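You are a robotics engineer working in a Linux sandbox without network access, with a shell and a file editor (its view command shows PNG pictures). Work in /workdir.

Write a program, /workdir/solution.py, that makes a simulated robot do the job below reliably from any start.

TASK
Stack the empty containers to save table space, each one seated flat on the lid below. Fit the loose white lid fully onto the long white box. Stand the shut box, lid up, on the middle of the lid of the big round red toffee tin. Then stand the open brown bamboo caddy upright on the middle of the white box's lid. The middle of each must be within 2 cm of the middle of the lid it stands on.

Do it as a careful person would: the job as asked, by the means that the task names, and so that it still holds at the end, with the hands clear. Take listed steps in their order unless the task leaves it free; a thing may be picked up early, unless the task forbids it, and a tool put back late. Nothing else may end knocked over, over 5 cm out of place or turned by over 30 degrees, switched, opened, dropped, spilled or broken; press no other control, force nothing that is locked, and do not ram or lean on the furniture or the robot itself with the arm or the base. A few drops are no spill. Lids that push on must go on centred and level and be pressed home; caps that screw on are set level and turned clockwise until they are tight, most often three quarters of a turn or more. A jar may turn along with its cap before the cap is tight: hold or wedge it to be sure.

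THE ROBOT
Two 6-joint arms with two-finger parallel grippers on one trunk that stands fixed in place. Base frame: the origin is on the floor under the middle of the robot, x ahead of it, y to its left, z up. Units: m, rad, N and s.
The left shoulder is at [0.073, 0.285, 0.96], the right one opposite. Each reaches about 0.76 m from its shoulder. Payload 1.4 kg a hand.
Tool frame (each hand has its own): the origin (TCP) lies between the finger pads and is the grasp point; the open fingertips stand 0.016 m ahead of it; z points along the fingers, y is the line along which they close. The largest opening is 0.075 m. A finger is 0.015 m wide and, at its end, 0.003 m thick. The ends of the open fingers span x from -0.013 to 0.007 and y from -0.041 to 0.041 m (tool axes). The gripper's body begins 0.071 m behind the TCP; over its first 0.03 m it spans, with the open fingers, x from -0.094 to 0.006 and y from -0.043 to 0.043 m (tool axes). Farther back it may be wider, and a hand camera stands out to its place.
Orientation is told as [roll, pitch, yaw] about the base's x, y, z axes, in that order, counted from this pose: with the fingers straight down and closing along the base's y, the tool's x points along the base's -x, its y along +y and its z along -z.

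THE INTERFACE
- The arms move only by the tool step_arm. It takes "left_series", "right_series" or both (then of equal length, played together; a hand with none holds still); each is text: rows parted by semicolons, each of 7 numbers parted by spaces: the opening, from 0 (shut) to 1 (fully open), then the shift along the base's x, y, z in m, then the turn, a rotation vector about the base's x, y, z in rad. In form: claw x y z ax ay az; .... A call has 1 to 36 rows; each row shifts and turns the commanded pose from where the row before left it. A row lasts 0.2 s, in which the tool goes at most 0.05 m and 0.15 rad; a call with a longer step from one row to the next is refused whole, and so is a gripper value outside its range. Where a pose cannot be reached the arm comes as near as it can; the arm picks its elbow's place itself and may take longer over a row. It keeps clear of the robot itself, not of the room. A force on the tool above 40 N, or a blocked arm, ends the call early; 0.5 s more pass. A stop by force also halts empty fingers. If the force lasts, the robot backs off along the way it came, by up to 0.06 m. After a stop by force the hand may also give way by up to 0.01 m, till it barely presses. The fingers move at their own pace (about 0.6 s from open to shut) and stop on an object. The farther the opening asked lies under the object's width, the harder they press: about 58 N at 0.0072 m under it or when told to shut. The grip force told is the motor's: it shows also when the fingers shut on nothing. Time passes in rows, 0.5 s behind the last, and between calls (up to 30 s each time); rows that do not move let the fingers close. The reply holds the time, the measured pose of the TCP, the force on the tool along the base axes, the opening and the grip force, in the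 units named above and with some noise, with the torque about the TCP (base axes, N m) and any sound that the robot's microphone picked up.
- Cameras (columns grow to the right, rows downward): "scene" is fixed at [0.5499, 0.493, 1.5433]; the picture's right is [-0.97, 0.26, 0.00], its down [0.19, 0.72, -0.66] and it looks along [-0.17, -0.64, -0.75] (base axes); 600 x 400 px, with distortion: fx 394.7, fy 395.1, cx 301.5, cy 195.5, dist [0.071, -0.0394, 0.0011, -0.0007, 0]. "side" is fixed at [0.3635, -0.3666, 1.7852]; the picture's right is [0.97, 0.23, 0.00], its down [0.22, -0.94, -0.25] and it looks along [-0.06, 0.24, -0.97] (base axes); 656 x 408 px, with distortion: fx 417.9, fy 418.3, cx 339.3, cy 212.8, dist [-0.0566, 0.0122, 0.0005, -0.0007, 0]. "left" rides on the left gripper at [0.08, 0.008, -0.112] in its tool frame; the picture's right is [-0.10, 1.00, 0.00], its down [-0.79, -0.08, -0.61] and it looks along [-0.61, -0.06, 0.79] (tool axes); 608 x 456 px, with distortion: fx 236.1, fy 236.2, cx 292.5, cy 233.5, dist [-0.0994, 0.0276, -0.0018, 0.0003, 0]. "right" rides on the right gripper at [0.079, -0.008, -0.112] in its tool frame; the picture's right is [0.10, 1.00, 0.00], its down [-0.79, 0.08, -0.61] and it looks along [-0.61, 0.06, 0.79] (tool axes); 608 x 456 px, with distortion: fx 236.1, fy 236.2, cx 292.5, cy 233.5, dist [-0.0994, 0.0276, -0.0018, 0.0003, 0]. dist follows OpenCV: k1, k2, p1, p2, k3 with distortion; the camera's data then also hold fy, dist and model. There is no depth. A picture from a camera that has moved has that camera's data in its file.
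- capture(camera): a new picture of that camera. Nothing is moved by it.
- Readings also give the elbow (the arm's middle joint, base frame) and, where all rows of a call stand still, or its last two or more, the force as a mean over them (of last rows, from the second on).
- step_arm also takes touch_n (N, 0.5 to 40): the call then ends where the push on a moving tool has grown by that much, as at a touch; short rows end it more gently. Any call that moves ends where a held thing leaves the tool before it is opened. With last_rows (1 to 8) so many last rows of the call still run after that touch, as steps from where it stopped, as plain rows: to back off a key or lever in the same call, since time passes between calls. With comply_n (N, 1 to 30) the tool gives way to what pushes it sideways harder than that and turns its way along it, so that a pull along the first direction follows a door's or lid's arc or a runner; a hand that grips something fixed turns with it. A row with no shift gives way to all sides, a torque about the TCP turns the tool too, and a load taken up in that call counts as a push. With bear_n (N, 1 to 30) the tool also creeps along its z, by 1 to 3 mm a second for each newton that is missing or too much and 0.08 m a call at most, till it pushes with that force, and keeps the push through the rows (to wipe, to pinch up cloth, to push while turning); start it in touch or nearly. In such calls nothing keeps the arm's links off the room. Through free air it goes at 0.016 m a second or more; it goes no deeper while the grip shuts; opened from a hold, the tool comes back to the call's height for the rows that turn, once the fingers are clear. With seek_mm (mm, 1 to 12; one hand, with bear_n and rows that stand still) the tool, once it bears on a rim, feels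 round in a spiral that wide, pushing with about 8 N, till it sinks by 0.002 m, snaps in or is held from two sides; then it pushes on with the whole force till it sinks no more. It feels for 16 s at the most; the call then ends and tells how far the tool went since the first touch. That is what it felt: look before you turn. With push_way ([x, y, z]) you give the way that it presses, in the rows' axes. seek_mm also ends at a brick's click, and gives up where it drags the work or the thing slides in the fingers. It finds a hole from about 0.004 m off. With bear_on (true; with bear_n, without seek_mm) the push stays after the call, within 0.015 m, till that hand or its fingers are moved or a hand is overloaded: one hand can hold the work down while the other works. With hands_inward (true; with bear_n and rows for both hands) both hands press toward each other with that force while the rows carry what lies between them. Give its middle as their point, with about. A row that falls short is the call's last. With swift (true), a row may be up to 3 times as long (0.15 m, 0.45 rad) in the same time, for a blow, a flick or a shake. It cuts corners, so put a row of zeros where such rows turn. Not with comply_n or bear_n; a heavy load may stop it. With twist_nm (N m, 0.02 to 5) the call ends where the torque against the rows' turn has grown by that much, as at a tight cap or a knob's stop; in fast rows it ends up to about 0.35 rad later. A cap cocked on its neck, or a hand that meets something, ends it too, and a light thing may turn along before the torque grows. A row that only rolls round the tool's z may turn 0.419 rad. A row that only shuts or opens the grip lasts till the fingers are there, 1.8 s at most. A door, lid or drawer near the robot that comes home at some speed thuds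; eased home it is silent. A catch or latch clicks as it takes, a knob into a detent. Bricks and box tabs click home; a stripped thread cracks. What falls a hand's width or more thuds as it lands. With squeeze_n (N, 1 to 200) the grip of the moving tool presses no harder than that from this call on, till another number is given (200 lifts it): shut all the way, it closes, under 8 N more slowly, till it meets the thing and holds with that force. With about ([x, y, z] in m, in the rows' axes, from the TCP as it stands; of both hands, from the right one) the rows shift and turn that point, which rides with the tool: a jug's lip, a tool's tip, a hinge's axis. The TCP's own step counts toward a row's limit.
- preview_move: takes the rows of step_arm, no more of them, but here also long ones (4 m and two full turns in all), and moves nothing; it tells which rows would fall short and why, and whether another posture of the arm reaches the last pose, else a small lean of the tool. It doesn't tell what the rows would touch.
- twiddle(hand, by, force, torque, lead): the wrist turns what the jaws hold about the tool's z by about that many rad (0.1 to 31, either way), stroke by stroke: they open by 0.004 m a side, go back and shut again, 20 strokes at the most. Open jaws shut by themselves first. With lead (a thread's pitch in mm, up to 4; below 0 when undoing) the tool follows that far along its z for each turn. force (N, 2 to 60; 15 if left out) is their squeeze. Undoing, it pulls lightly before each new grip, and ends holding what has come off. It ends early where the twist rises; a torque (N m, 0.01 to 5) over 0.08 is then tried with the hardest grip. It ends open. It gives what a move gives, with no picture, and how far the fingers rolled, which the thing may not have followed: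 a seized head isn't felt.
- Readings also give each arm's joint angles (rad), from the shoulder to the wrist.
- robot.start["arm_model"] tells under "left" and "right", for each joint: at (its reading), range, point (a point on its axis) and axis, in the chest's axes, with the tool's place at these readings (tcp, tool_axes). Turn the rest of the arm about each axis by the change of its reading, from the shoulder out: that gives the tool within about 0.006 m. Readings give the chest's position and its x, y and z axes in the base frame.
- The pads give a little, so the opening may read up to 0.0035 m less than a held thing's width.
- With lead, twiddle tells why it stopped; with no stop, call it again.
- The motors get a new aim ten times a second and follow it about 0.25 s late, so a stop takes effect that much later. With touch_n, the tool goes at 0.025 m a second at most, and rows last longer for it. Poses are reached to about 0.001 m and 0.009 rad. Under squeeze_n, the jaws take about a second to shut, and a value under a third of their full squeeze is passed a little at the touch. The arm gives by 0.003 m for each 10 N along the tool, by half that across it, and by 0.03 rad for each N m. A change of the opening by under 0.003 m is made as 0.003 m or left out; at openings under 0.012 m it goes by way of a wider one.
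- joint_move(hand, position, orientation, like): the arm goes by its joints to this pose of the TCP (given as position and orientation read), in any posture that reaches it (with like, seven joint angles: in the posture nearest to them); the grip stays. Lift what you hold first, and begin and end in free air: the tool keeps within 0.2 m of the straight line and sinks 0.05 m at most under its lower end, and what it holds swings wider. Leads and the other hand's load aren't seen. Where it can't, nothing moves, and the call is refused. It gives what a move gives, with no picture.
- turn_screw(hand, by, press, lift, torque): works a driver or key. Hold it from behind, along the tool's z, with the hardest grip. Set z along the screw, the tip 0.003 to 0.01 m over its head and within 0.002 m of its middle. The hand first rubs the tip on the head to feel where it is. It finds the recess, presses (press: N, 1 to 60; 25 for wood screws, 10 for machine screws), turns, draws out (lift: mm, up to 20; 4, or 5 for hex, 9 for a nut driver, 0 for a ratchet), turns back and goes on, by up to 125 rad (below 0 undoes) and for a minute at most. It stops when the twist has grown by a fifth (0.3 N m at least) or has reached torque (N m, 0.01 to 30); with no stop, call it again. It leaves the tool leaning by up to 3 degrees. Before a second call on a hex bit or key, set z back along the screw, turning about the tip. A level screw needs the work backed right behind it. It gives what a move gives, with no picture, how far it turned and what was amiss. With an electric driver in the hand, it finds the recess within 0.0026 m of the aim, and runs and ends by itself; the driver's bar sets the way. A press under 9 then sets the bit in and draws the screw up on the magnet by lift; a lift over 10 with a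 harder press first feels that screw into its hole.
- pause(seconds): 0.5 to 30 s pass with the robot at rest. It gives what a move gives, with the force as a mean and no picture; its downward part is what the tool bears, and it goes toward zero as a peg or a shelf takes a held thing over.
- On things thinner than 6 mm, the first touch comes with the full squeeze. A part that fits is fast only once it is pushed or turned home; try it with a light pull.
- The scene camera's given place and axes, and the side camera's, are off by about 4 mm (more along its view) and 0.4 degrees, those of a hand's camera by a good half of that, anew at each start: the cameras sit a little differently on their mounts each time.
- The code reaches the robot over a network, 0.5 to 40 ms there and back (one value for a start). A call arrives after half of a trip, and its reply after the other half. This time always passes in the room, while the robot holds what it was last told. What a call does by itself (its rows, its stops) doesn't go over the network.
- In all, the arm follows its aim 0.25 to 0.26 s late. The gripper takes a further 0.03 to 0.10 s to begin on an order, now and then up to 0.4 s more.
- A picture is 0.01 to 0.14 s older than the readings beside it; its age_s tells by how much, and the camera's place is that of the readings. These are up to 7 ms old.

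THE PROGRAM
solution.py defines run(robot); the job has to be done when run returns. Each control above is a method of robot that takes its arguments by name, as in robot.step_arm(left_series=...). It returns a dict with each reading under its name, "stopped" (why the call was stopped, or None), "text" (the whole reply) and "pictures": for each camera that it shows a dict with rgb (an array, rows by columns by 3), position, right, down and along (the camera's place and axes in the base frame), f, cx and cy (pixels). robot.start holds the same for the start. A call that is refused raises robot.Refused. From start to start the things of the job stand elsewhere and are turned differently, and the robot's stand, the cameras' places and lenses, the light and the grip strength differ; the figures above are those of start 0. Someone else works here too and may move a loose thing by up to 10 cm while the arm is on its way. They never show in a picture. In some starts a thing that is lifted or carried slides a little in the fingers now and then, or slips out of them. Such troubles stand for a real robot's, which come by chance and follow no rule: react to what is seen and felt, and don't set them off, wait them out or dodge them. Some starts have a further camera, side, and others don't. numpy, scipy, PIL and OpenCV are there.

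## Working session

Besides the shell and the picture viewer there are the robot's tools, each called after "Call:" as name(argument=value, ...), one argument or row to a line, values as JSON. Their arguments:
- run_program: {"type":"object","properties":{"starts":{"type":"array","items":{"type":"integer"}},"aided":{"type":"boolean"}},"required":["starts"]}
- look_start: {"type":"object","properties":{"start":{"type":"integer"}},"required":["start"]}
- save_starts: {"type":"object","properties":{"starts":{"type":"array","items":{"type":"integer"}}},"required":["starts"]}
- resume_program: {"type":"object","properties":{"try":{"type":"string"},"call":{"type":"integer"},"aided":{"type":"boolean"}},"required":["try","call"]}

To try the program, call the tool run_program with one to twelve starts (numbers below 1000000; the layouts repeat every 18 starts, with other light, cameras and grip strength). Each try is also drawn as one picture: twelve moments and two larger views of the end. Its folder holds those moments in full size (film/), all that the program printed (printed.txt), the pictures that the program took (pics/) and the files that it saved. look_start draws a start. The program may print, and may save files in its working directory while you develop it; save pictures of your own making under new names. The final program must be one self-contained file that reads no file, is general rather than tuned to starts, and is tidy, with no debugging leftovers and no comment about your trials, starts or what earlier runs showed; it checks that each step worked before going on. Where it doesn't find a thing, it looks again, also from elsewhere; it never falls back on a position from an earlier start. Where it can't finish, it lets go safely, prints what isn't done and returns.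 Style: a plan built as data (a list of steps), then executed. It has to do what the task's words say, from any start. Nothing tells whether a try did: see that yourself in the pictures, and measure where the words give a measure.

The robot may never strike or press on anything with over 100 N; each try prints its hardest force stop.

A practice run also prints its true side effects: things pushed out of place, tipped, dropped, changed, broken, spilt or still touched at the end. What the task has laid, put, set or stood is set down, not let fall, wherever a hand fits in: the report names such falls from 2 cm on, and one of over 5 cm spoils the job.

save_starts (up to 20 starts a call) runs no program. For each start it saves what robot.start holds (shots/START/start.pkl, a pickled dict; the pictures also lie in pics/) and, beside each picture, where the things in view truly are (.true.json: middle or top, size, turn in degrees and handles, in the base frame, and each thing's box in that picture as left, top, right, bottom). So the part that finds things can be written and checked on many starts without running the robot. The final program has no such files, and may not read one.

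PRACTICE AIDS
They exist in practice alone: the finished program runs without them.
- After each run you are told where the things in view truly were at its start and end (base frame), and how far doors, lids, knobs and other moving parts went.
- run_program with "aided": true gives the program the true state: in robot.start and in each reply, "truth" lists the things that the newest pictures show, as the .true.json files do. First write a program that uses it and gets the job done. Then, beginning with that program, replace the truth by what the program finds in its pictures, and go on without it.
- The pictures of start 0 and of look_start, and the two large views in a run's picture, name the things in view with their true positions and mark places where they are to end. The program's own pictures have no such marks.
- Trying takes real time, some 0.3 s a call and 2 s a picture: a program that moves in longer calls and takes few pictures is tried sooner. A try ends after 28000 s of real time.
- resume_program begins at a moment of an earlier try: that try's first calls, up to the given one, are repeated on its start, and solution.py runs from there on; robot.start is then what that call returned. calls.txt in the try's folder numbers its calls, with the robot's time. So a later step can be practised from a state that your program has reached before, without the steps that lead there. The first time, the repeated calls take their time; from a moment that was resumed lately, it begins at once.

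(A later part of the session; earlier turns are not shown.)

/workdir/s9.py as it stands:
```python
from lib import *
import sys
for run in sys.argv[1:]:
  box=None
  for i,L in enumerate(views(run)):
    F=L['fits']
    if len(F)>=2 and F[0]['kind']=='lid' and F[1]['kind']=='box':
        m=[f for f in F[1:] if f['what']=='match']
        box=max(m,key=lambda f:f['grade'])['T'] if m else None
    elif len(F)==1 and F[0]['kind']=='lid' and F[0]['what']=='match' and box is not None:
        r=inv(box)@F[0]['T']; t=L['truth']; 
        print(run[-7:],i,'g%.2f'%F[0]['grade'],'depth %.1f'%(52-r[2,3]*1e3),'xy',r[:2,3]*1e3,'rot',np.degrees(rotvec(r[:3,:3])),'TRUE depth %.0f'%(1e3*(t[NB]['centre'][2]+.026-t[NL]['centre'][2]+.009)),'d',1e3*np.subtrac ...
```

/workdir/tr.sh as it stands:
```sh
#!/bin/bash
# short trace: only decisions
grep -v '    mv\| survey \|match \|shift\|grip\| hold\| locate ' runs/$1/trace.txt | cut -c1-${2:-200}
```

```bash
cd /workdir && for s in 13 22 26 28; do echo == $s; ./tr.sh 024_start$s 130 | grep -v 'TRI\|SURVEY\|lower True\|END\|NoneType'; done; python s9.py $(ls runs | grep '^024')
```

```text
== 13
  5.5 PLAN lid right lean 0 y0.000 [ 374.3 -234.4  748.7] y-90.1 t0.0 -> [ 514.6 -237.8  843.6] y-90.3 t0.0 margins 0.42 [0.39, 0.
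 53.9 HOOK False depth vs first look 5.9
 82.2 HOOK False depth vs first look 5.1
106.3 HOOK False depth vs first look 6.0
131.2 HOOK True depth vs first look 18.7
138.6 PLAN shut box right lean 25 y0.000 [ 552.3 -249.1  755.9] y-88.5 t0.0 -> [ 607.2 -247.6  755.9] y-88.5 t0.0 margins 0.86 [0.
169.0 PLAN shut box right lean 0 y0.000 [ 507.  -254.   755.4] y-89.3 t0.0 -> [ 507.  -254.   755.4] y-89.3 t0.0 margins 0.50 [0.5
195.0 !! ['heard: snap'] None
197.8 PLAN shut box right lean 30 y0.000 [ 501.8 -252.1  754.7] y90.5 t0.0 -> [550.6 -50.  863.3] y27.0 t0.0 margins 0.48 [0.39, 0
249.5 INSPECT {'shut box': '[ 1.8  0.7 -0.3] y26.8 t0.1'} TRUE [ 2.  1. 35.] [-216.  138.   -2.]
249.5 PLAN caddy right lean 50 y-0.043 [333.1  88.4 749. ] y45.7 t0.0 -> [558.2 -50.9 921.4] y26.6 t0.0 margins 0.95 [0.42, 0.61]
306.0 INSPECT {'shut box': '[ 1.8  0.7 -0.3] y26.8 t0.1', 'caddy': '[-2.9  1.9 57.5] y18.7 t0.2'} TRUE [ 6.  4. 35.] [ -2.   0. 13
== 22
  5.5 PLAN box right lean 35 y0.000 [ 571.5 -339.6  748.1] y-90.1 t0.0 -> [ 626.5 -339.7  748.1] y-90.1 t0.0 margins 1.13 [0.6, 0.
 47.3 PLAN lid right lean 0 y0.000 [ 422.2 -229.2  749.6] y90.0 t0.0 -> [ 519.5 -334.5  848.9] y88.1 t0.0 margins 0.79 [0.35, 0.54
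 91.8 !! ['heard: snap'] None
 91.8 HOOK True depth vs first look 15.5
 99.4 PLAN shut box right lean 40 y0.000 [ 525.4 -336.6  751.6] y-91.5 t0.0 -> [601.6 -49.8 863.1] y24.8 t0.0 margins 0.35 [0.38, 
159.9 INSPECT {'shut box': '[ 2.4  2.8 -3.8] y27.4 t0.1'} TRUE [ 3.  4. 35.] [-204.  181.   -2.]
159.9 PLAN caddy right lean 60 y-0.043 [395.4 126.3 751.2] y49.8 t0.0 -> [604.9 -45.6 920.5] y25.0 t0.0 margins 1.18 [0.47, 0.64]
214.8 INSPECT {'shut box': '[ 2.4  2.8 -3.8] y27.4 t0.1', 'caddy': '[17.4  5.5 57.4] y32.2 t0.3'} TRUE [ 4.  4. 35.] [ 16.   6. 13
214.8 PLAN caddy right lean 60 y0.043 [619.6 -47.1 888.5] y32.2 t0.0 -> [604.7 -49.8 916.2] y24.7 t0.0 margins 0.57 [0.51, 0.68]
262.0 INSPECT {'shut box': '[ 2.4  2.8 -3.8] y27.4 t0.1', 'caddy': '[10.6  6.2 54.1] y24.5 t0.4'} TRUE [ 8.  7. 35.] [ 10.   6. 13
== 26
  5.4 PLAN lid right lean 0 y0.000 [ 366.6 -180.8  750. ] y90.4 t0.0 -> [ 469.  -322.5  841.5] y89.6 t0.0 margins 0.96 [0.52, 0.55
 54.5 HOOK True depth vs first look 16.3
 61.3 PLAN shut box right lean 0 y0.000 [ 488.5 -315.1  752.9] y95.6 t0.0 -> [ 488.5 -315.1  752.9] y95.6 t0.0 margins 0.46 [0.46]
 87.9 !! ['heard: snap'] None
 90.6 PLAN shut box right lean 35 y0.000 [ 490.5 -317.4  753.1] y-84.8 t0.0 -> [547.1  -1.1 863.4] y31.5 t0.0 margins 0.48 [0.41, 
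149.1 INSPECT {'shut box': '[4.9 3.  1.5] y-152.8 t0.1'} TRUE [ 4.  2. 35.] [-181.  261.   -2.]
149.1 PLAN caddy right lean 55 y-0.043 [366.4 269.  749.7] y45.3 t0.0 -> [556.8   8.6 923.4] y31.8 t0.0 margins 0.56 [0.39, 0.57]
168.7 LETGO : the right hand is held up
176.1 INSPECT {'shut box': '[ 2.5  1.6 -0.1] y-152.9 t0.0'} TRUE [ 4.  2. 35.] [-181.  261.   -2.]
176.1 PLAN caddy right lean 55 y0.043 [365.6 269.3 748.9] y75.2 t0.0 -> [551.1   6.7 916. ] y32.0 t0.0 margins 0.56 [0.48, 0.66]
198.2 LETGO : the right hand is held up
211.3 INSPECT {'shut box': '[ 1.8  2.1 -2.6] y-153.1 t0.1'} TRUE [ 4.  2. 35.] [-181.  261.   -2.]
211.3 PLAN caddy left lean 50 y0.043 [365.5 269.3 748.7] y-59.7 t0.0 -> [550.4   7.2 913.6] y-30.8 t0.0 margins 0.68 [0.35, 0.53]
268.9 INSPECT {'shut box': '[ 1.8  2.1 -2.6] y-153.1 t0.1', 'caddy': '[ 9.9  1.3 56.8] y-153.1 t0.2'} TRUE [ 6.  1. 35.] [  9.   0
== 28
  5.3 PLAN lid right lean 0 y0.000 [ 368.7 -179.6  750.8] y90.0 t0.0 -> [ 502.  -251.1  843.4] y89.9 t0.0 margins 0.96 [0.4, 0.58]
 51.0 HOOK False depth vs first look -4.3
 75.2 HOOK False depth vs first look -5.0
101.1 HOOK True depth vs first look 9.2
109.0 PLAN shut box right lean 25 y0.000 [ 529.3 -241.5  753.1] y-88.8 t0.0 -> [ 584.3 -240.4  753.1] y-88.8 t0.0 margins 1.03 [0.
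141.5 PLAN shut box right lean 0 y0.000 [ 475.6 -245.1  750.1] y-89.4 t0.0 -> [ 475.6 -245.1  750.1] y-89.4 t0.0 margins 0.47 [0.4
164.0 !! ['heard: snap'] None
167.9 PLAN shut box right lean 35 y0.000 [ 475.5 -232.5  748.7] y91.5 t0.0 -> [549.4   0.  862.8] y31.5 t0.0 margins 0.48 [0.39, 0
220.5 INSPECT {'shut box': '[4.4 1.9 1.5] y-148.6 t0.0'} TRUE [ 4.  1. 35.] [-163.  165.   -2.]
220.5 PLAN caddy right lean 50 y-0.043 [403.3 157.9 752.2] y44.9 t0.0 -> [549.6  -6.2 914.3] y31.0 t0.0 margins 1.06 [0.34, 0.53]
277.1 INSPECT {'shut box': '[4.4 1.9 1.5] y-148.6 t0.0', 'caddy': '[ 7.2  1.8 57.9] y-149.5 t0.1'} TRUE [ 4.  2. 35.] [  7.   1. 1
start13 10 g0.77 depth 4.9 xy [ 8.5 10.4] rot [ 3.3  0.8 -0. ] TRUE depth 9 d [2. 1.] tilt 2 14 yaw 0.0
start13 13 g0.84 depth 3.9 xy [5.8 8. ] rot [-0.3  0.2 -0.2] TRUE depth 1 d [4. 0.] tilt 2 0 yaw 0.0
start13 16 g0.75 depth 5.2 xy [ 7.4 14.4] rot [ 3.   0.5 -0.5] TRUE depth 9 d [4. 0.] tilt 1 15 yaw 0.0
start13 19 g0.85 depth 17.3 xy [5.4 8.3] rot [ 0.6 -0.1  0. ] TRUE depth 14 d [1. 0.] tilt 1 0 yaw 0.0
start20 12 g0.63 depth 10.4 xy [4.3 8.3] rot [ 1.  -0.3  0.3] TRUE depth 15 d [0. 0.] tilt 1 0 yaw 0.0
start21 13 g0.63 depth 13.4 xy [ 6.5 -7. ] rot [0.7 0.1 0. ] TRUE depth 16 d [0. 0.] tilt 1 1 yaw 0.0
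start22 17 g0.76 depth 16.8 xy [ 2.7 -9.1] rot [0.7 1.  0.5] TRUE depth 16 d [0. 0.] tilt 1 1 yaw 0.0
start23 11 g0.74 depth 16.3 xy [ 5.7 -7.4] rot [1.7 0.4 0.2] TRUE depth 15 d [1. 0.] tilt 2 2 yaw 0.0
start24 12 g0.74 depth 17.4 xy [ 5.3 -6.6] rot [-1.1  0.2 -0.5] TRUE depth 15 d [0. 0.] tilt 1 0 yaw 0.0
start25 14 g0.62 depth 14.0 xy [  6.2 -10.1] rot [0.6 0.7 0.7] TRUE depth 15 d [1. 0.] tilt 1 1 yaw 0.0
start26 11 g0.75 depth 18.2 xy [ 5.  -7.1] rot [ 0.8  0.3 -0. ] TRUE depth 15 d [1. 0.] tilt 2 2 yaw 0.0
start27 10 g0.62 depth 13.1 xy [  7.6 -11. ] rot [ 0.5 -0.9  0.5] TRUE depth 14 d [1. 1.] tilt 1 0 yaw 0.0
start28 12 g0.61 depth -3.9 xy [  6.  -10.9] rot [0.1 0.2 0.4] TRUE depth 6 d [3. 1.] tilt 0 11 yaw 0.0
start28 16 g0.70 depth -1.8 xy [  5.3 -12.7] rot [-2.  -0.3  0.2] TRUE depth 7 d [3. 1.] tilt 2 10 yaw 0.0
start28 19 g0.74 depth 10.4 xy [ 6.9 -5.2] rot [-0.6  0.2  0.1] TRUE depth 15 d [ 0. -1.] tilt 1 0 yaw 0.0
start29 11 g0.60 depth 15.4 xy [ 5.7 -7.1] rot [1.1 0.8 0.7] TRUE depth 16 d [0. 0.] tilt 2 2 yaw 0.0
start30 12 g0.74 depth 18.5 xy [ 3.6 -8.5] rot [ 0.5  0.1 -0.2] TRUE depth 16 d [0. 0.] tilt 2 2 yaw 0.0
```

```bash
cd /workdir && cat src/task.py
```

```text
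Handling = namedtuple("Handling", "grips opening clearance squeeze gaps")
HANDLING = {
    LID: Handling([pose([0, 0, 0.0175], tool_axes(0))], OPENING, 0.025, 20, (0.058, 0.070)),
    SHUT: Handling([pose([0, 0, 0.028], tool_axes(0, lean)) for lean in range(10, 51, 5)], OPENING, 0.054, 20, (0.056, 0.070)),
    CADDY: Handling([pose([0.004, y, 0.124], tool_axes(0, lean)) for lean in range(15, 71, 5) for y in (0.0435, -0.0435)],
                    0.04, 0.041, 25, (0.001, 0.016)),
}
FINGERTIPS = Handling([pose([0, 0, 0.076], tool_axes(0, lean)) for lean in (0, 10, 20)], 0.0, 0.012, None, None)
RAKE = Handling([pose([0, 0, 0.085], tool_axes(90, lean)) for lean in (25, 35, 45)], 0.06, 0.012, None, None)
APPROACH = ((0.11, 0.03), (0.035, 0.008), (0.0, 0.0015))
HEADROOM = 0.035
HELD = [0.006, 0.002, 0.006, 0.05, 0.15, 0.05]
NEARLY_KNOWN = [0.005, 0.005, 0.002, 0.012, 0.012, 0.015]
LOOKOUTS = ((0.30, 0.30, 1.02, -45, 15), (0.24, 0.42, 1.10, -15, 10), (0.33, 0.18, 1.10, -10, 0), (0.42, 0.42, 1.05, -60, 0))
HAND_HULL = np.array([(x, side * y, z) for side in (1, 0.5, -0.5, -1) for x, y, z in (
    (0, 0.041, 0.016), (-0.03, 0.058, -0.03), (0.007, 0.058, -0.03), (-0.094, 0.07, -0.071), (0.007, 0.07, -0.071),
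    (0.1, 0.03, -0.09), (0.1, 0.03, -0.14))])
TABLE_MIDDLE = pose([0.45, 0, TABLE])
LEVELS = TABLE + np.cumsum([0, TIN.height, SHUT.height])
HOOK = ((7, 14, -2, 6, 8.5), (4.5, 14, -3.5, 6, 8.5), (2, 14, -5.5, 6, 8.5), (0, 14, -6, 5, 8.5),
        (0, 14, -6, -2, 8.5), (0, 9, -6, -3.5, 8.5), (0, 4.5, -6, -5.5, 8.5), (0, 0, -6, -6, 9))


class Hand(Arm):
    """An arm with its camera and with what it holds."""

    def __init__(self, robot, name):
        super().__init__(robot, name)
        self.mount, self.mount_support = None, -1
        self.load = self.hold = self.taken_from = None

    def look(self):
        """Takes a picture; the open fingers in it tell how the camera sits on the hand."""
        view = View(self.robot.capture(camera=self.name)["pictures"][self.name], RIDING)
        if self.gap > 0.07 or self.mount is None:
            tool, [(_, hits)] = fit(view, [(finger_edges(self.gap), "dark")], self.pose, [0.002] * 3 + [0.004] * 3, 0.005)
            if hits > self.mount_support:
                self.mount, self.mount_support = inv(tool) @ view.frame, hits
        view.frame = self.pose @ self.mount
        hide_gripper(view, self.pose, self.gap)
        return view

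    def park(self, lookout=LOOKOUTS[0]):
        x, y, z, yaw, lean = lookout
        self.travel(pose([x, y * SIDE[self.name], z], tool_axes(yaw * SIDE[self.name], lean)))

    def travel(self, goal):
        if np.abs(goal - self.pose).max() > 0.03:
            self.swing(goal)

    @property
    def carried(self):
        return self.pose @ self.hold

    def check_grip(self):
        narrowest, widest = HANDLING[self.load].gaps
        if not narrowest < self.gap < widest:
            raise Setback("the %s is not in the fingers" % self.load.name)

    def look_past_load(self):
        """Measures anew how the load lies in the fingers, and gives the view of what is round it."""
        self.check_grip()
        view = self.look()
        grade, T = match(view, self.load, self.carried, HELD, pivot=inv(self.hold)[:3, 3])
        if grade:
            self.hold = inv(self.pose) @ T
        view.hide(apply(self.carried, self.load.corners), 5)
        return view

    def bring(self, T, pace=0.004, tolerance=0.006):
        if reach_margin(self.name, T @ inv(self.hold)) < 0:
            raise Setback("the %s cannot be brought that far" % self.load.name)
        self.reach(T @ inv(self.hold), pace, tolerance)

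    def release(self):
        """Opens a little and lifts before it opens fully, so that no finger drags the thing along."""
        handling, self.load = HANDLING[self.load], None
        self.glide(self.pose)
        self.grip(min(self.gap + 0.012, OPENING))
        self.glide(raised(self.pose, 0.008))
        self.grip(handling.opening)
        self.reach(raised(self.pose, handling.clearance - 0.003))
        self.withdraw(backed(self.pose, 0.05))

    @property
    def laden(self):
        return self.load is not None and self.gap > 0.001

    def carry_back(self):
        if apart(self.carried, self.taken_from) > 0.02:
            self.withdraw(raised(self.pose, 0.03))
            self.bring(raised(self.taken_from, max(0.03, (self.carried - self.taken_from)[2, 3])), 0.012)
        self.bring(raised(self.taken_from, 0.012), 0.008)

    def clear_away(self):
        if self.pose[2, 3] < TABLE + 0.2:
            self.withdraw(raised(self.pose, TABLE + 0.22 - self.pose[2, 3]))
        self.park()


def persist(action):
    """Tries a move up to three times and puts up with its failing."""
    for _ in range(3):
        with suppress(Setback):
            return action()


def comfort(name, poses):
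    """How far the worst of the poses lies within an arm's reach, a little less for a wrist that is bent sideways."""
    margin = min(reach_margin(name, T) for T in poses)
    return min(margin, 0.1 + 0.5 * margin, 0.3) - 0.03 * abs(inverse_kinematics(name, poses[0])[0][4])


def hooked(box, side, pitch, roll, end, flank, depth):
    """The lid tilted (degrees) toward a corner of the box, which it overlaps at the end and flank and in depth (mm)."""
    R = turn("x", -roll * side) @ turn("y", -pitch)
    corner = np.array([-65 - end, (31 + flank) * side, 52 - depth]) / 1000
    return box @ pose(corner - R @ [-0.0655, 0.0315 * side, 0], R)


def station(name, spot, grip, clearance, distance):
    """The pose from which a hand looks at a thing that it is to take."""
    T = backed(above(spot, clearance) @ grip, distance)
    return within_reach(name, T) if distance else T


def triangulate(views, kind, guess):
    """Gives a thing's pose as seen from the middle of the tin's lid. A view tells little along its line of sight."""
    found = [(grade, inv(lid) @ T, (T[:3, 3] - view.eye) @ lid[:3, :3]) for view, lid in views
             for grade, T in [locate(view, kind, lid @ guess, 0.08 if kind.long else 0.15, FIXED)] if grade]
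    if not found:
        return None
    first = best(found)[1]
    terms = [(grade * (np.eye(3) - 0.9 * np.outer(ray, ray) / (ray @ ray)), T[:3, 3]) for grade, T, ray in found if apart(T, first) < 0.025]
    return pose(np.linalg.solve(sum(W for W, _ in terms), sum(W @ p for W, p in terms)), first[:3, :3])


class Job:
    def __init__(self, robot):
        self.robot = robot
        self.hands = {name: Hand(robot, name) for name in SIDE}
        self.fixed = [name for name in robot.start["pictures"] if name not in SIDE]
        self.places, self.stacked, self.tried = {}, {}, Counter()

    def other(self, hand):
        return next(h for h in self.hands.values() if h is not hand)

    def place(self, kind):
        if kind not in self.places:
            raise Setback("the %s is not to be found" % kind.name)
        return self.places[kind]

    def sight(self, view, kind, guess):
        grade, T = locate(view, kind, guess)
        if not grade:
            raise Setback("the %s is not where it was" % kind.name)
        self.places[kind] = kind.turned_like(T, guess)
        return self.places[kind]

    def look_round(self, hands):
        return [View(self.robot.capture(camera=name)["pictures"][name]) for name in self.fixed] + [hand.look() for hand in hands]

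    def survey(self):
        """Finds all things afresh, from one lookout after the other till none is missing."""
        views = []
        for lookout in LOOKOUTS:
            for hand in self.hands.values():
                hand.park(lookout)
                hand.grip(OPENING)
            views += self.look_round(self.hands.values())
            self.recognise(views)
            if {TIN, CADDY} <= set(self.places) and (SHUT in self.places or {BOX, LID} <= set(self.places)):
                break
        for hand in self.hands.values():
            hand.park()

    def recognise(self, views):
        def find(kind):
            found = [(grade * (1 if view.spread == FIXED else 0.8), T, view) for view in views
                     for grade, T in [locate(view, kind, TABLE_MIDDLE, 0.6)]
                     if grade > kind.share + 0.1 and (TIN not in self.places or apart(T, self.places[TIN]) > 0.11)]
            if found:
                self.places[kind] = best(found)[1]
            return [(view, apply(T, kind.corners)) for _, T, view in found]

        self.places, views = {}, deepcopy(views)
        in_front = find(TIN) + find(CADDY)
        if self.lid_is_home() and TIN in self.places:
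            self.inspect(views)
        for view, corners in in_front:
            view.hide(corners)
        if SHUT not in self.places and find(BOX):
            find(LID)
            for hand in self.hands.values():
                hand.heard = ""
        elif SHUT not in self.places:
            find(SHUT)

    def round_tin(self, views):
        """Pairs the views that show the tin with the middle of its lid as each of them has it."""
        tin = pose(self.place(TIN)[:3, 3])
        found = [(view, TIN.turned_like(T, tin)) for view in views for grade, T in [locate(view, TIN, tin)] if grade]
        if not found:
            raise Setback("the tin is not where it was")
        self.places[TIN] = found[0][1]
        return [(view, above(T, TIN.height)) for view, T in found]

    def inspect(self, views):
        """Measures what stands on the tin. Under the caddy the box hardly shows, so it then keeps its last measure."""
        views, box = self.round_tin(views), self.stacked.get(SHUT)
        caddy = None if box is None or CADDY in self.places else triangulate(views, CADDY, above(box, SHUT.height))
        if caddy is None:
            box = triangulate(views, SHUT, np.eye(4) if box is None else box)
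        self.stacked = {kind: T for kind, T in ((SHUT, box), (CADDY, caddy)) if T is not None}
        self.places.update({kind: views[0][1] @ T for kind, T in self.stacked.items()})

    def gap_to_others(self, kind, points):
        return min((other.distance(apply(inv(T), points)).min() for other, T in self.places.items() if other is not kind), default=1)

    def crowding(self, kind, tool):
        """How deep the hand at a pose comes into the room round the other things."""
        return max(0, 0.015 - self.gap_to_others(kind, apply(tool, HAND_HULL)))

    def plan(self, kind, handling, courses):
        """Chooses the hand, the grip, the way round to take a thing and the course to go with it."""
        spots = [spun(upright(self.place(kind)), yaw) for yaw in range(0, 360, 180 if kind.long else 15)]
        options = []
        for (name, hand), grip in product(self.hands.items(), handling.grips):
            takings = [comfort(name, [spot @ grip, raised(spot @ grip, handling.clearance)]) - 10 * self.crowding(kind, spot @ grip)
                       for spot in spots]
            goings = [comfort(name, [T @ grip for T in course]) for course in courses]
            for (spot, taking), (course, going) in product(zip(spots, takings), zip(courses, goings)):
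                effort = 0.35 * np.arccos(-grip[2, 2]) - 0.02 * spot[:3, 0] @ course[0][:3, 0] + 0.03 * self.tried[name, id(grip)]
                options.append((min(taking, going) + 0.2 * max(taking, going) - effort, hand, grip, spot, course))
        _, hand, grip, spot, course = best(options)
        if min(reach_margin(hand.name, T @ grip) for T in (spot, *course)) < 0:
            raise Setback("the %s is out of reach" % kind.name)
        self.tried[hand.name, id(grip)] += 1
        return hand, grip, spot, course

    def approach(self, kind, handling, courses):
        """Brings a hand to a thing in ever smaller moves with a look after each; begins anew if the thing was moved."""
        for _ in range(4):
            hand, grip, spot, course = self.plan(kind, handling, courses)
            self.other(hand).park()
            hand.grip(handling.opening)
            hand.swing(station(hand.name, spot, grip, handling.clearance, APPROACH[0][0]))
            if self.close_in(hand, kind, grip, spot, handling.clearance):
                return hand, course
            hand.withdraw(raised(hand.pose, max(0, TABLE + 0.2 - hand.pose[2, 3])))
        raise Setback("the %s does not stay in its place" % kind.name)

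    def close_in(self, hand, kind, grip, spot, clearance):
        for stage, (distance, tolerance) in enumerate(APPROACH):
            for attempt in range(4):
                if stage or attempt:
                    hand.glide(station(hand.name, spot, grip, clearance, distance), 0.012 if distance else 0.004)
                before, spot = spot, self.sight(hand.look(), kind, spot)
                if apart(before, spot) > (0.045, 0.02, 0.01)[stage]:
                    return False
                if apart(hand.pose, station(hand.name, spot, grip, clearance, distance)) < tolerance:
                    break
        goal = raised(above(spot, clearance) @ grip, -clearance)
        for height in np.arange(0.005, clearance - 0.01, 0.02)[::-1]:
            hand.glide(raised(goal, height))
        hand.reach(goal, 0.003, 0.002)
        return True

    def take(self, kind, courses):
        """Picks a thing up and lifts it; gives the hand and the first pose of its course, in that arm's reckoning of height and plumb."""
        handling = HANDLING[kind]
        hand, course = self.approach(kind, handling, courses)
        hand.load, hand.taken_from = kind, self.places.pop(kind)
        self.stacked.pop(kind, None)
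        hand.hold = inv(hand.pose) @ hand.taken_from
        outset = raised(course[0], min(hand.taken_from[2, 3] - LEVELS, key=abs)) @ inv(upright(hand.taken_from)) @ hand.taken_from
        hand.grip(0, squeeze_n=handling.squeeze)
        hand.check_grip()
        hand.reach(raised(hand.pose, 0.02))
        hand.look_past_load()
        hand.withdraw(raised(hand.pose, max(0, outset[2, 3] - hand.carried[2, 3])))
        hand.check_grip()
        return hand, outset

    def overreach(self):
        """Gives the box, open or shut, and how far it can usefully be drawn in across its width."""
        kind = BOX if BOX in self.places else SHUT
        if kind not in self.places or kind in self.stacked:
            return kind, 0
        box = self.places[kind]
        inward = min(((arm_base(name) - box[:3, 3]) @ box[:3, :2] for name in SIDE), key=norm)
        if norm(inward) < 0.475 or abs(inward[1]) < abs(inward[0]):
            return kind, 0
        for length in np.arange(0, norm(inward) - 0.435, 0.005):
            if self.gap_to_others(kind, apply(box, kind.coarse.points + [0, length * np.sign(inward[1]), 0])) < 0.025:
                break
        return kind, length

    def draw_box_in(self):
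        """Reaches over the box with slanted fingers and draws it in by its far edge."""
        kind, length = self.overreach()
        box = upright(self.place(kind))
        hand, _ = self.approach(kind, RAKE, [[T @ pose([0, 0.055, z]) for z in (0, -0.032)] for T in (box, spun(box, 180))])
        outward = upright(self.places[kind])[:3, 1]
        outward *= np.sign(outward @ hand.pose[:3, 2])
        for move in (0.055 * outward, -0.032 * UP, -(length + 0.014) * outward, 0.012 * outward, 0.04 * UP):
            hand.reach(shifted(hand.pose, move))
        hand.withdraw(backed(raised(hand.pose, 0.03), 0.08))
        self.sight(hand.look(), kind, shifted(self.places[kind], -length * outward))

    def fit_lid(self):
        box = upright(self.place(BOX))
        hand, outset = self.take(LID, [[raised(T, 0.095), raised(T, 0.036)] for T in (box, spun(box, 180))])
        box = raised(outset, -0.095)
        for _ in range(6):
            side = np.sign((arm_base(hand.name) - box[:3, 3]) @ box[:3, 1])
            hand.bring(box @ pose([0, 0.095 * side, 0.095]), 0.012)
            before, box = box, self.sight(hand.look_past_load(), BOX, box)
            if apart(before, box) < 0.025 and self.hook_lid(hand, box, side):
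                break
            if hand.hold[2, 3] > 0.026:
                raise Setback("the lid is sliding out of the fingers")
            hand.reach(raised(hand.pose, box[2, 3] + 0.095 - hand.carried[2, 3]), 0.008)
        else:
            raise Setback("the lid does not go onto the box")
        lid = hand.carried
        hand.release()
        del self.places[BOX]
        self.sight(hand.look(), SHUT, above(lid, -0.036))

    def hook_lid(self, hand, box, side):
        """Hooks the tilted lid over a corner of the box, draws it in, levels it and lets it down."""
        for _ in range(2):
            hand.bring(hooked(box, side, 7, 14, -16, 5, -12), 0.01)
            before, view = box, hand.look_past_load()
            grade, box = best(match(view, BOX, box @ pose([x, 0, 0]), NEARLY_KNOWN, least=0) for x in (0, -0.007, 0.007, -0.014, 0.014))
            if not grade:
                return False
            if apart(before, box) < 0.005:
                break
        for depth in (-7, 8):
            hand.bring(hooked(box, side, 7, 14, 5, 6, depth), tolerance=0.0015)
        for stage in HOOK:
            hand.glide(hooked(box, side, *stage) @ inv(hand.hold), touching=True)
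        hand.lower(0.022)
        hand.look_past_load()
        return (inv(box) @ hand.carried)[2, 3] < BOX.height - 0.0075

    def press_lid(self):
        box = upright(self.place(SHUT))
        hand, _ = self.approach(SHUT, FINGERTIPS, [[box]])
        start = hand.pose
        hand.lower(0.018)
        depth = 0
        try:
            while not self.lid_is_home() and hand.force[2] < 30 and depth < 0.08:
                hand.shift(-0.005)
                depth += 0.005
        finally:
            hand.shift(depth, 0.01)
        hand.withdraw(raised(start, 0.05))

    def watch(self, watcher):
        """Gives views of the stack from the fixed cameras and from a free hand, which stands off on its own side."""
        post = facing(watcher.name, pose(np.r_[self.place(TIN)[:2, 3], TABLE]))
        watcher.travel(post @ pose([-0.22, 0, 0.34], tool_axes(0, 34)))
        return self.look_round([watcher])

    def seat_on_tin(self, hand, hover):
        """Aims a little short, since the arm gives way outward as it sets the box down."""
        tin = self.sight(hand.look_past_load(), TIN, above(hover, -HEADROOM - TIN.height))
        return facing(hand.name, tin) @ pose([-0.005, 0, TIN.height])

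    def seat_on_box(self, hand, hover):
        hand.look_past_load()
        seat = above(self.stacked[SHUT], SHUT.height)
        caddy = triangulate(self.round_tin(self.watch(self.other(hand))), CADDY, above(seat, HEADROOM))
        if caddy is None:
            raise Setback("the caddy is not to be seen over the box")
        middle = above(hand.carried, CADDY.height / 2) + seat - caddy
        return above(pose(middle[:3, 3], hover[:3, :3]), -CADDY.height / 2)

    def stack(self, kind, base, find_seat):
        """Stands a thing on the middle of a lid, steered by pictures that show both."""
        seat = upright(above(self.place(base), base.height))
        hand, hover = self.take(kind, [[raised(T, HEADROOM), T] for T in (facing(name, seat) for name in SIDE)])
        for _ in range(6):
            hand.bring(hover, 0.012 if apart(hover, hand.carried) > 0.03 else 0.004, 0.003)
            seat = facing(hand.name, find_seat(hand, hover))
            hover = above(seat, HEADROOM)
            if apart(hover, hand.carried) < 0.005:
                break
        else:
            raise Setback("the %s does not come over the %s" % (kind.name, base.name))
        hand.bring(above(seat, 0.011), tolerance=0.003)
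        if not hand.lower(0.035):
            raise Setback("the %s finds no rest" % kind.name)
        hand.release()
        if kind is CADDY:
            hand.park()
        else:
            self.stacked[kind] = pose([0, 0, 0], upright(seat)[:3, :3])
        self.inspect(self.watch(self.other(hand) if kind is CADDY else hand))
        if kind not in self.stacked:
            raise Setback("the %s is not to be seen on the %s" % (kind.name, base.name))

    def let_go(self):
        """Parks the empty hands; a thing that is still held is first set down where it was taken from."""
        for hand in sorted(self.hands.values(), key=lambda hand: hand.laden):
            if hand.load:
                persist(lambda: hand.play([np.zeros(6)] * 5))
                if hand.laden:
                    persist(hand.carry_back)
                if hand.laden:
                    persist(lambda: hand.lower(0.3))
                with suppress(Setback):
                    hand.release()
            persist(hand.clear_away)

    def box_is_near(self):
        return self.overreach()[1] < 0.015

    def lid_is_on(self):
        return SHUT in self.places

    def lid_is_home(self):
        return any("snap" in hand.heard for hand in self.hands.values())

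    def box_is_centred(self):
        return SHUT in self.stacked and apart(self.stacked[SHUT], np.eye(4)) < 0.014

    def caddy_is_centred(self):
        return CADDY in self.stacked and apart(self.stacked[CADDY], self.stacked[SHUT]) < 0.014


Step = namedtuple("Step", "name act check")
PLAN = [
    Step("draw the box within reach", Job.draw_box_in, Job.box_is_near),
    Step("fit the lid onto the box", Job.fit_lid, Job.lid_is_on),
    Step("press the lid home", Job.press_lid, Job.lid_is_home),
    Step("stand the box on the tin", lambda job: job.stack(SHUT, TIN, job.seat_on_tin), Job.box_is_centred),
    Step("stand the caddy on the box", lambda job: job.stack(CADDY, SHUT, job.seat_on_box), Job.caddy_is_centred),
]


def run(robot):
    job, tries, informed = Job(robot), Counter(), False
    while True:
        step = next((step for step in PLAN if not step.check(job)), None)
        if step is None or tries[step.name] == 5:
            break
        tries[step.name] += 1
        try:
            if informed:
                step.act(job)
            else:
                job.survey()
            informed = True
        except (Setback, robot.Refused) as trouble:
            print("%s: %s" % (step.name, trouble))
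            job.let_go()
            informed = False
    job.let_go()
    undone = [step.name for step in PLAN if not step.check(job)]
    print("not done: " + "; ".join(undone) if undone else "done")
```

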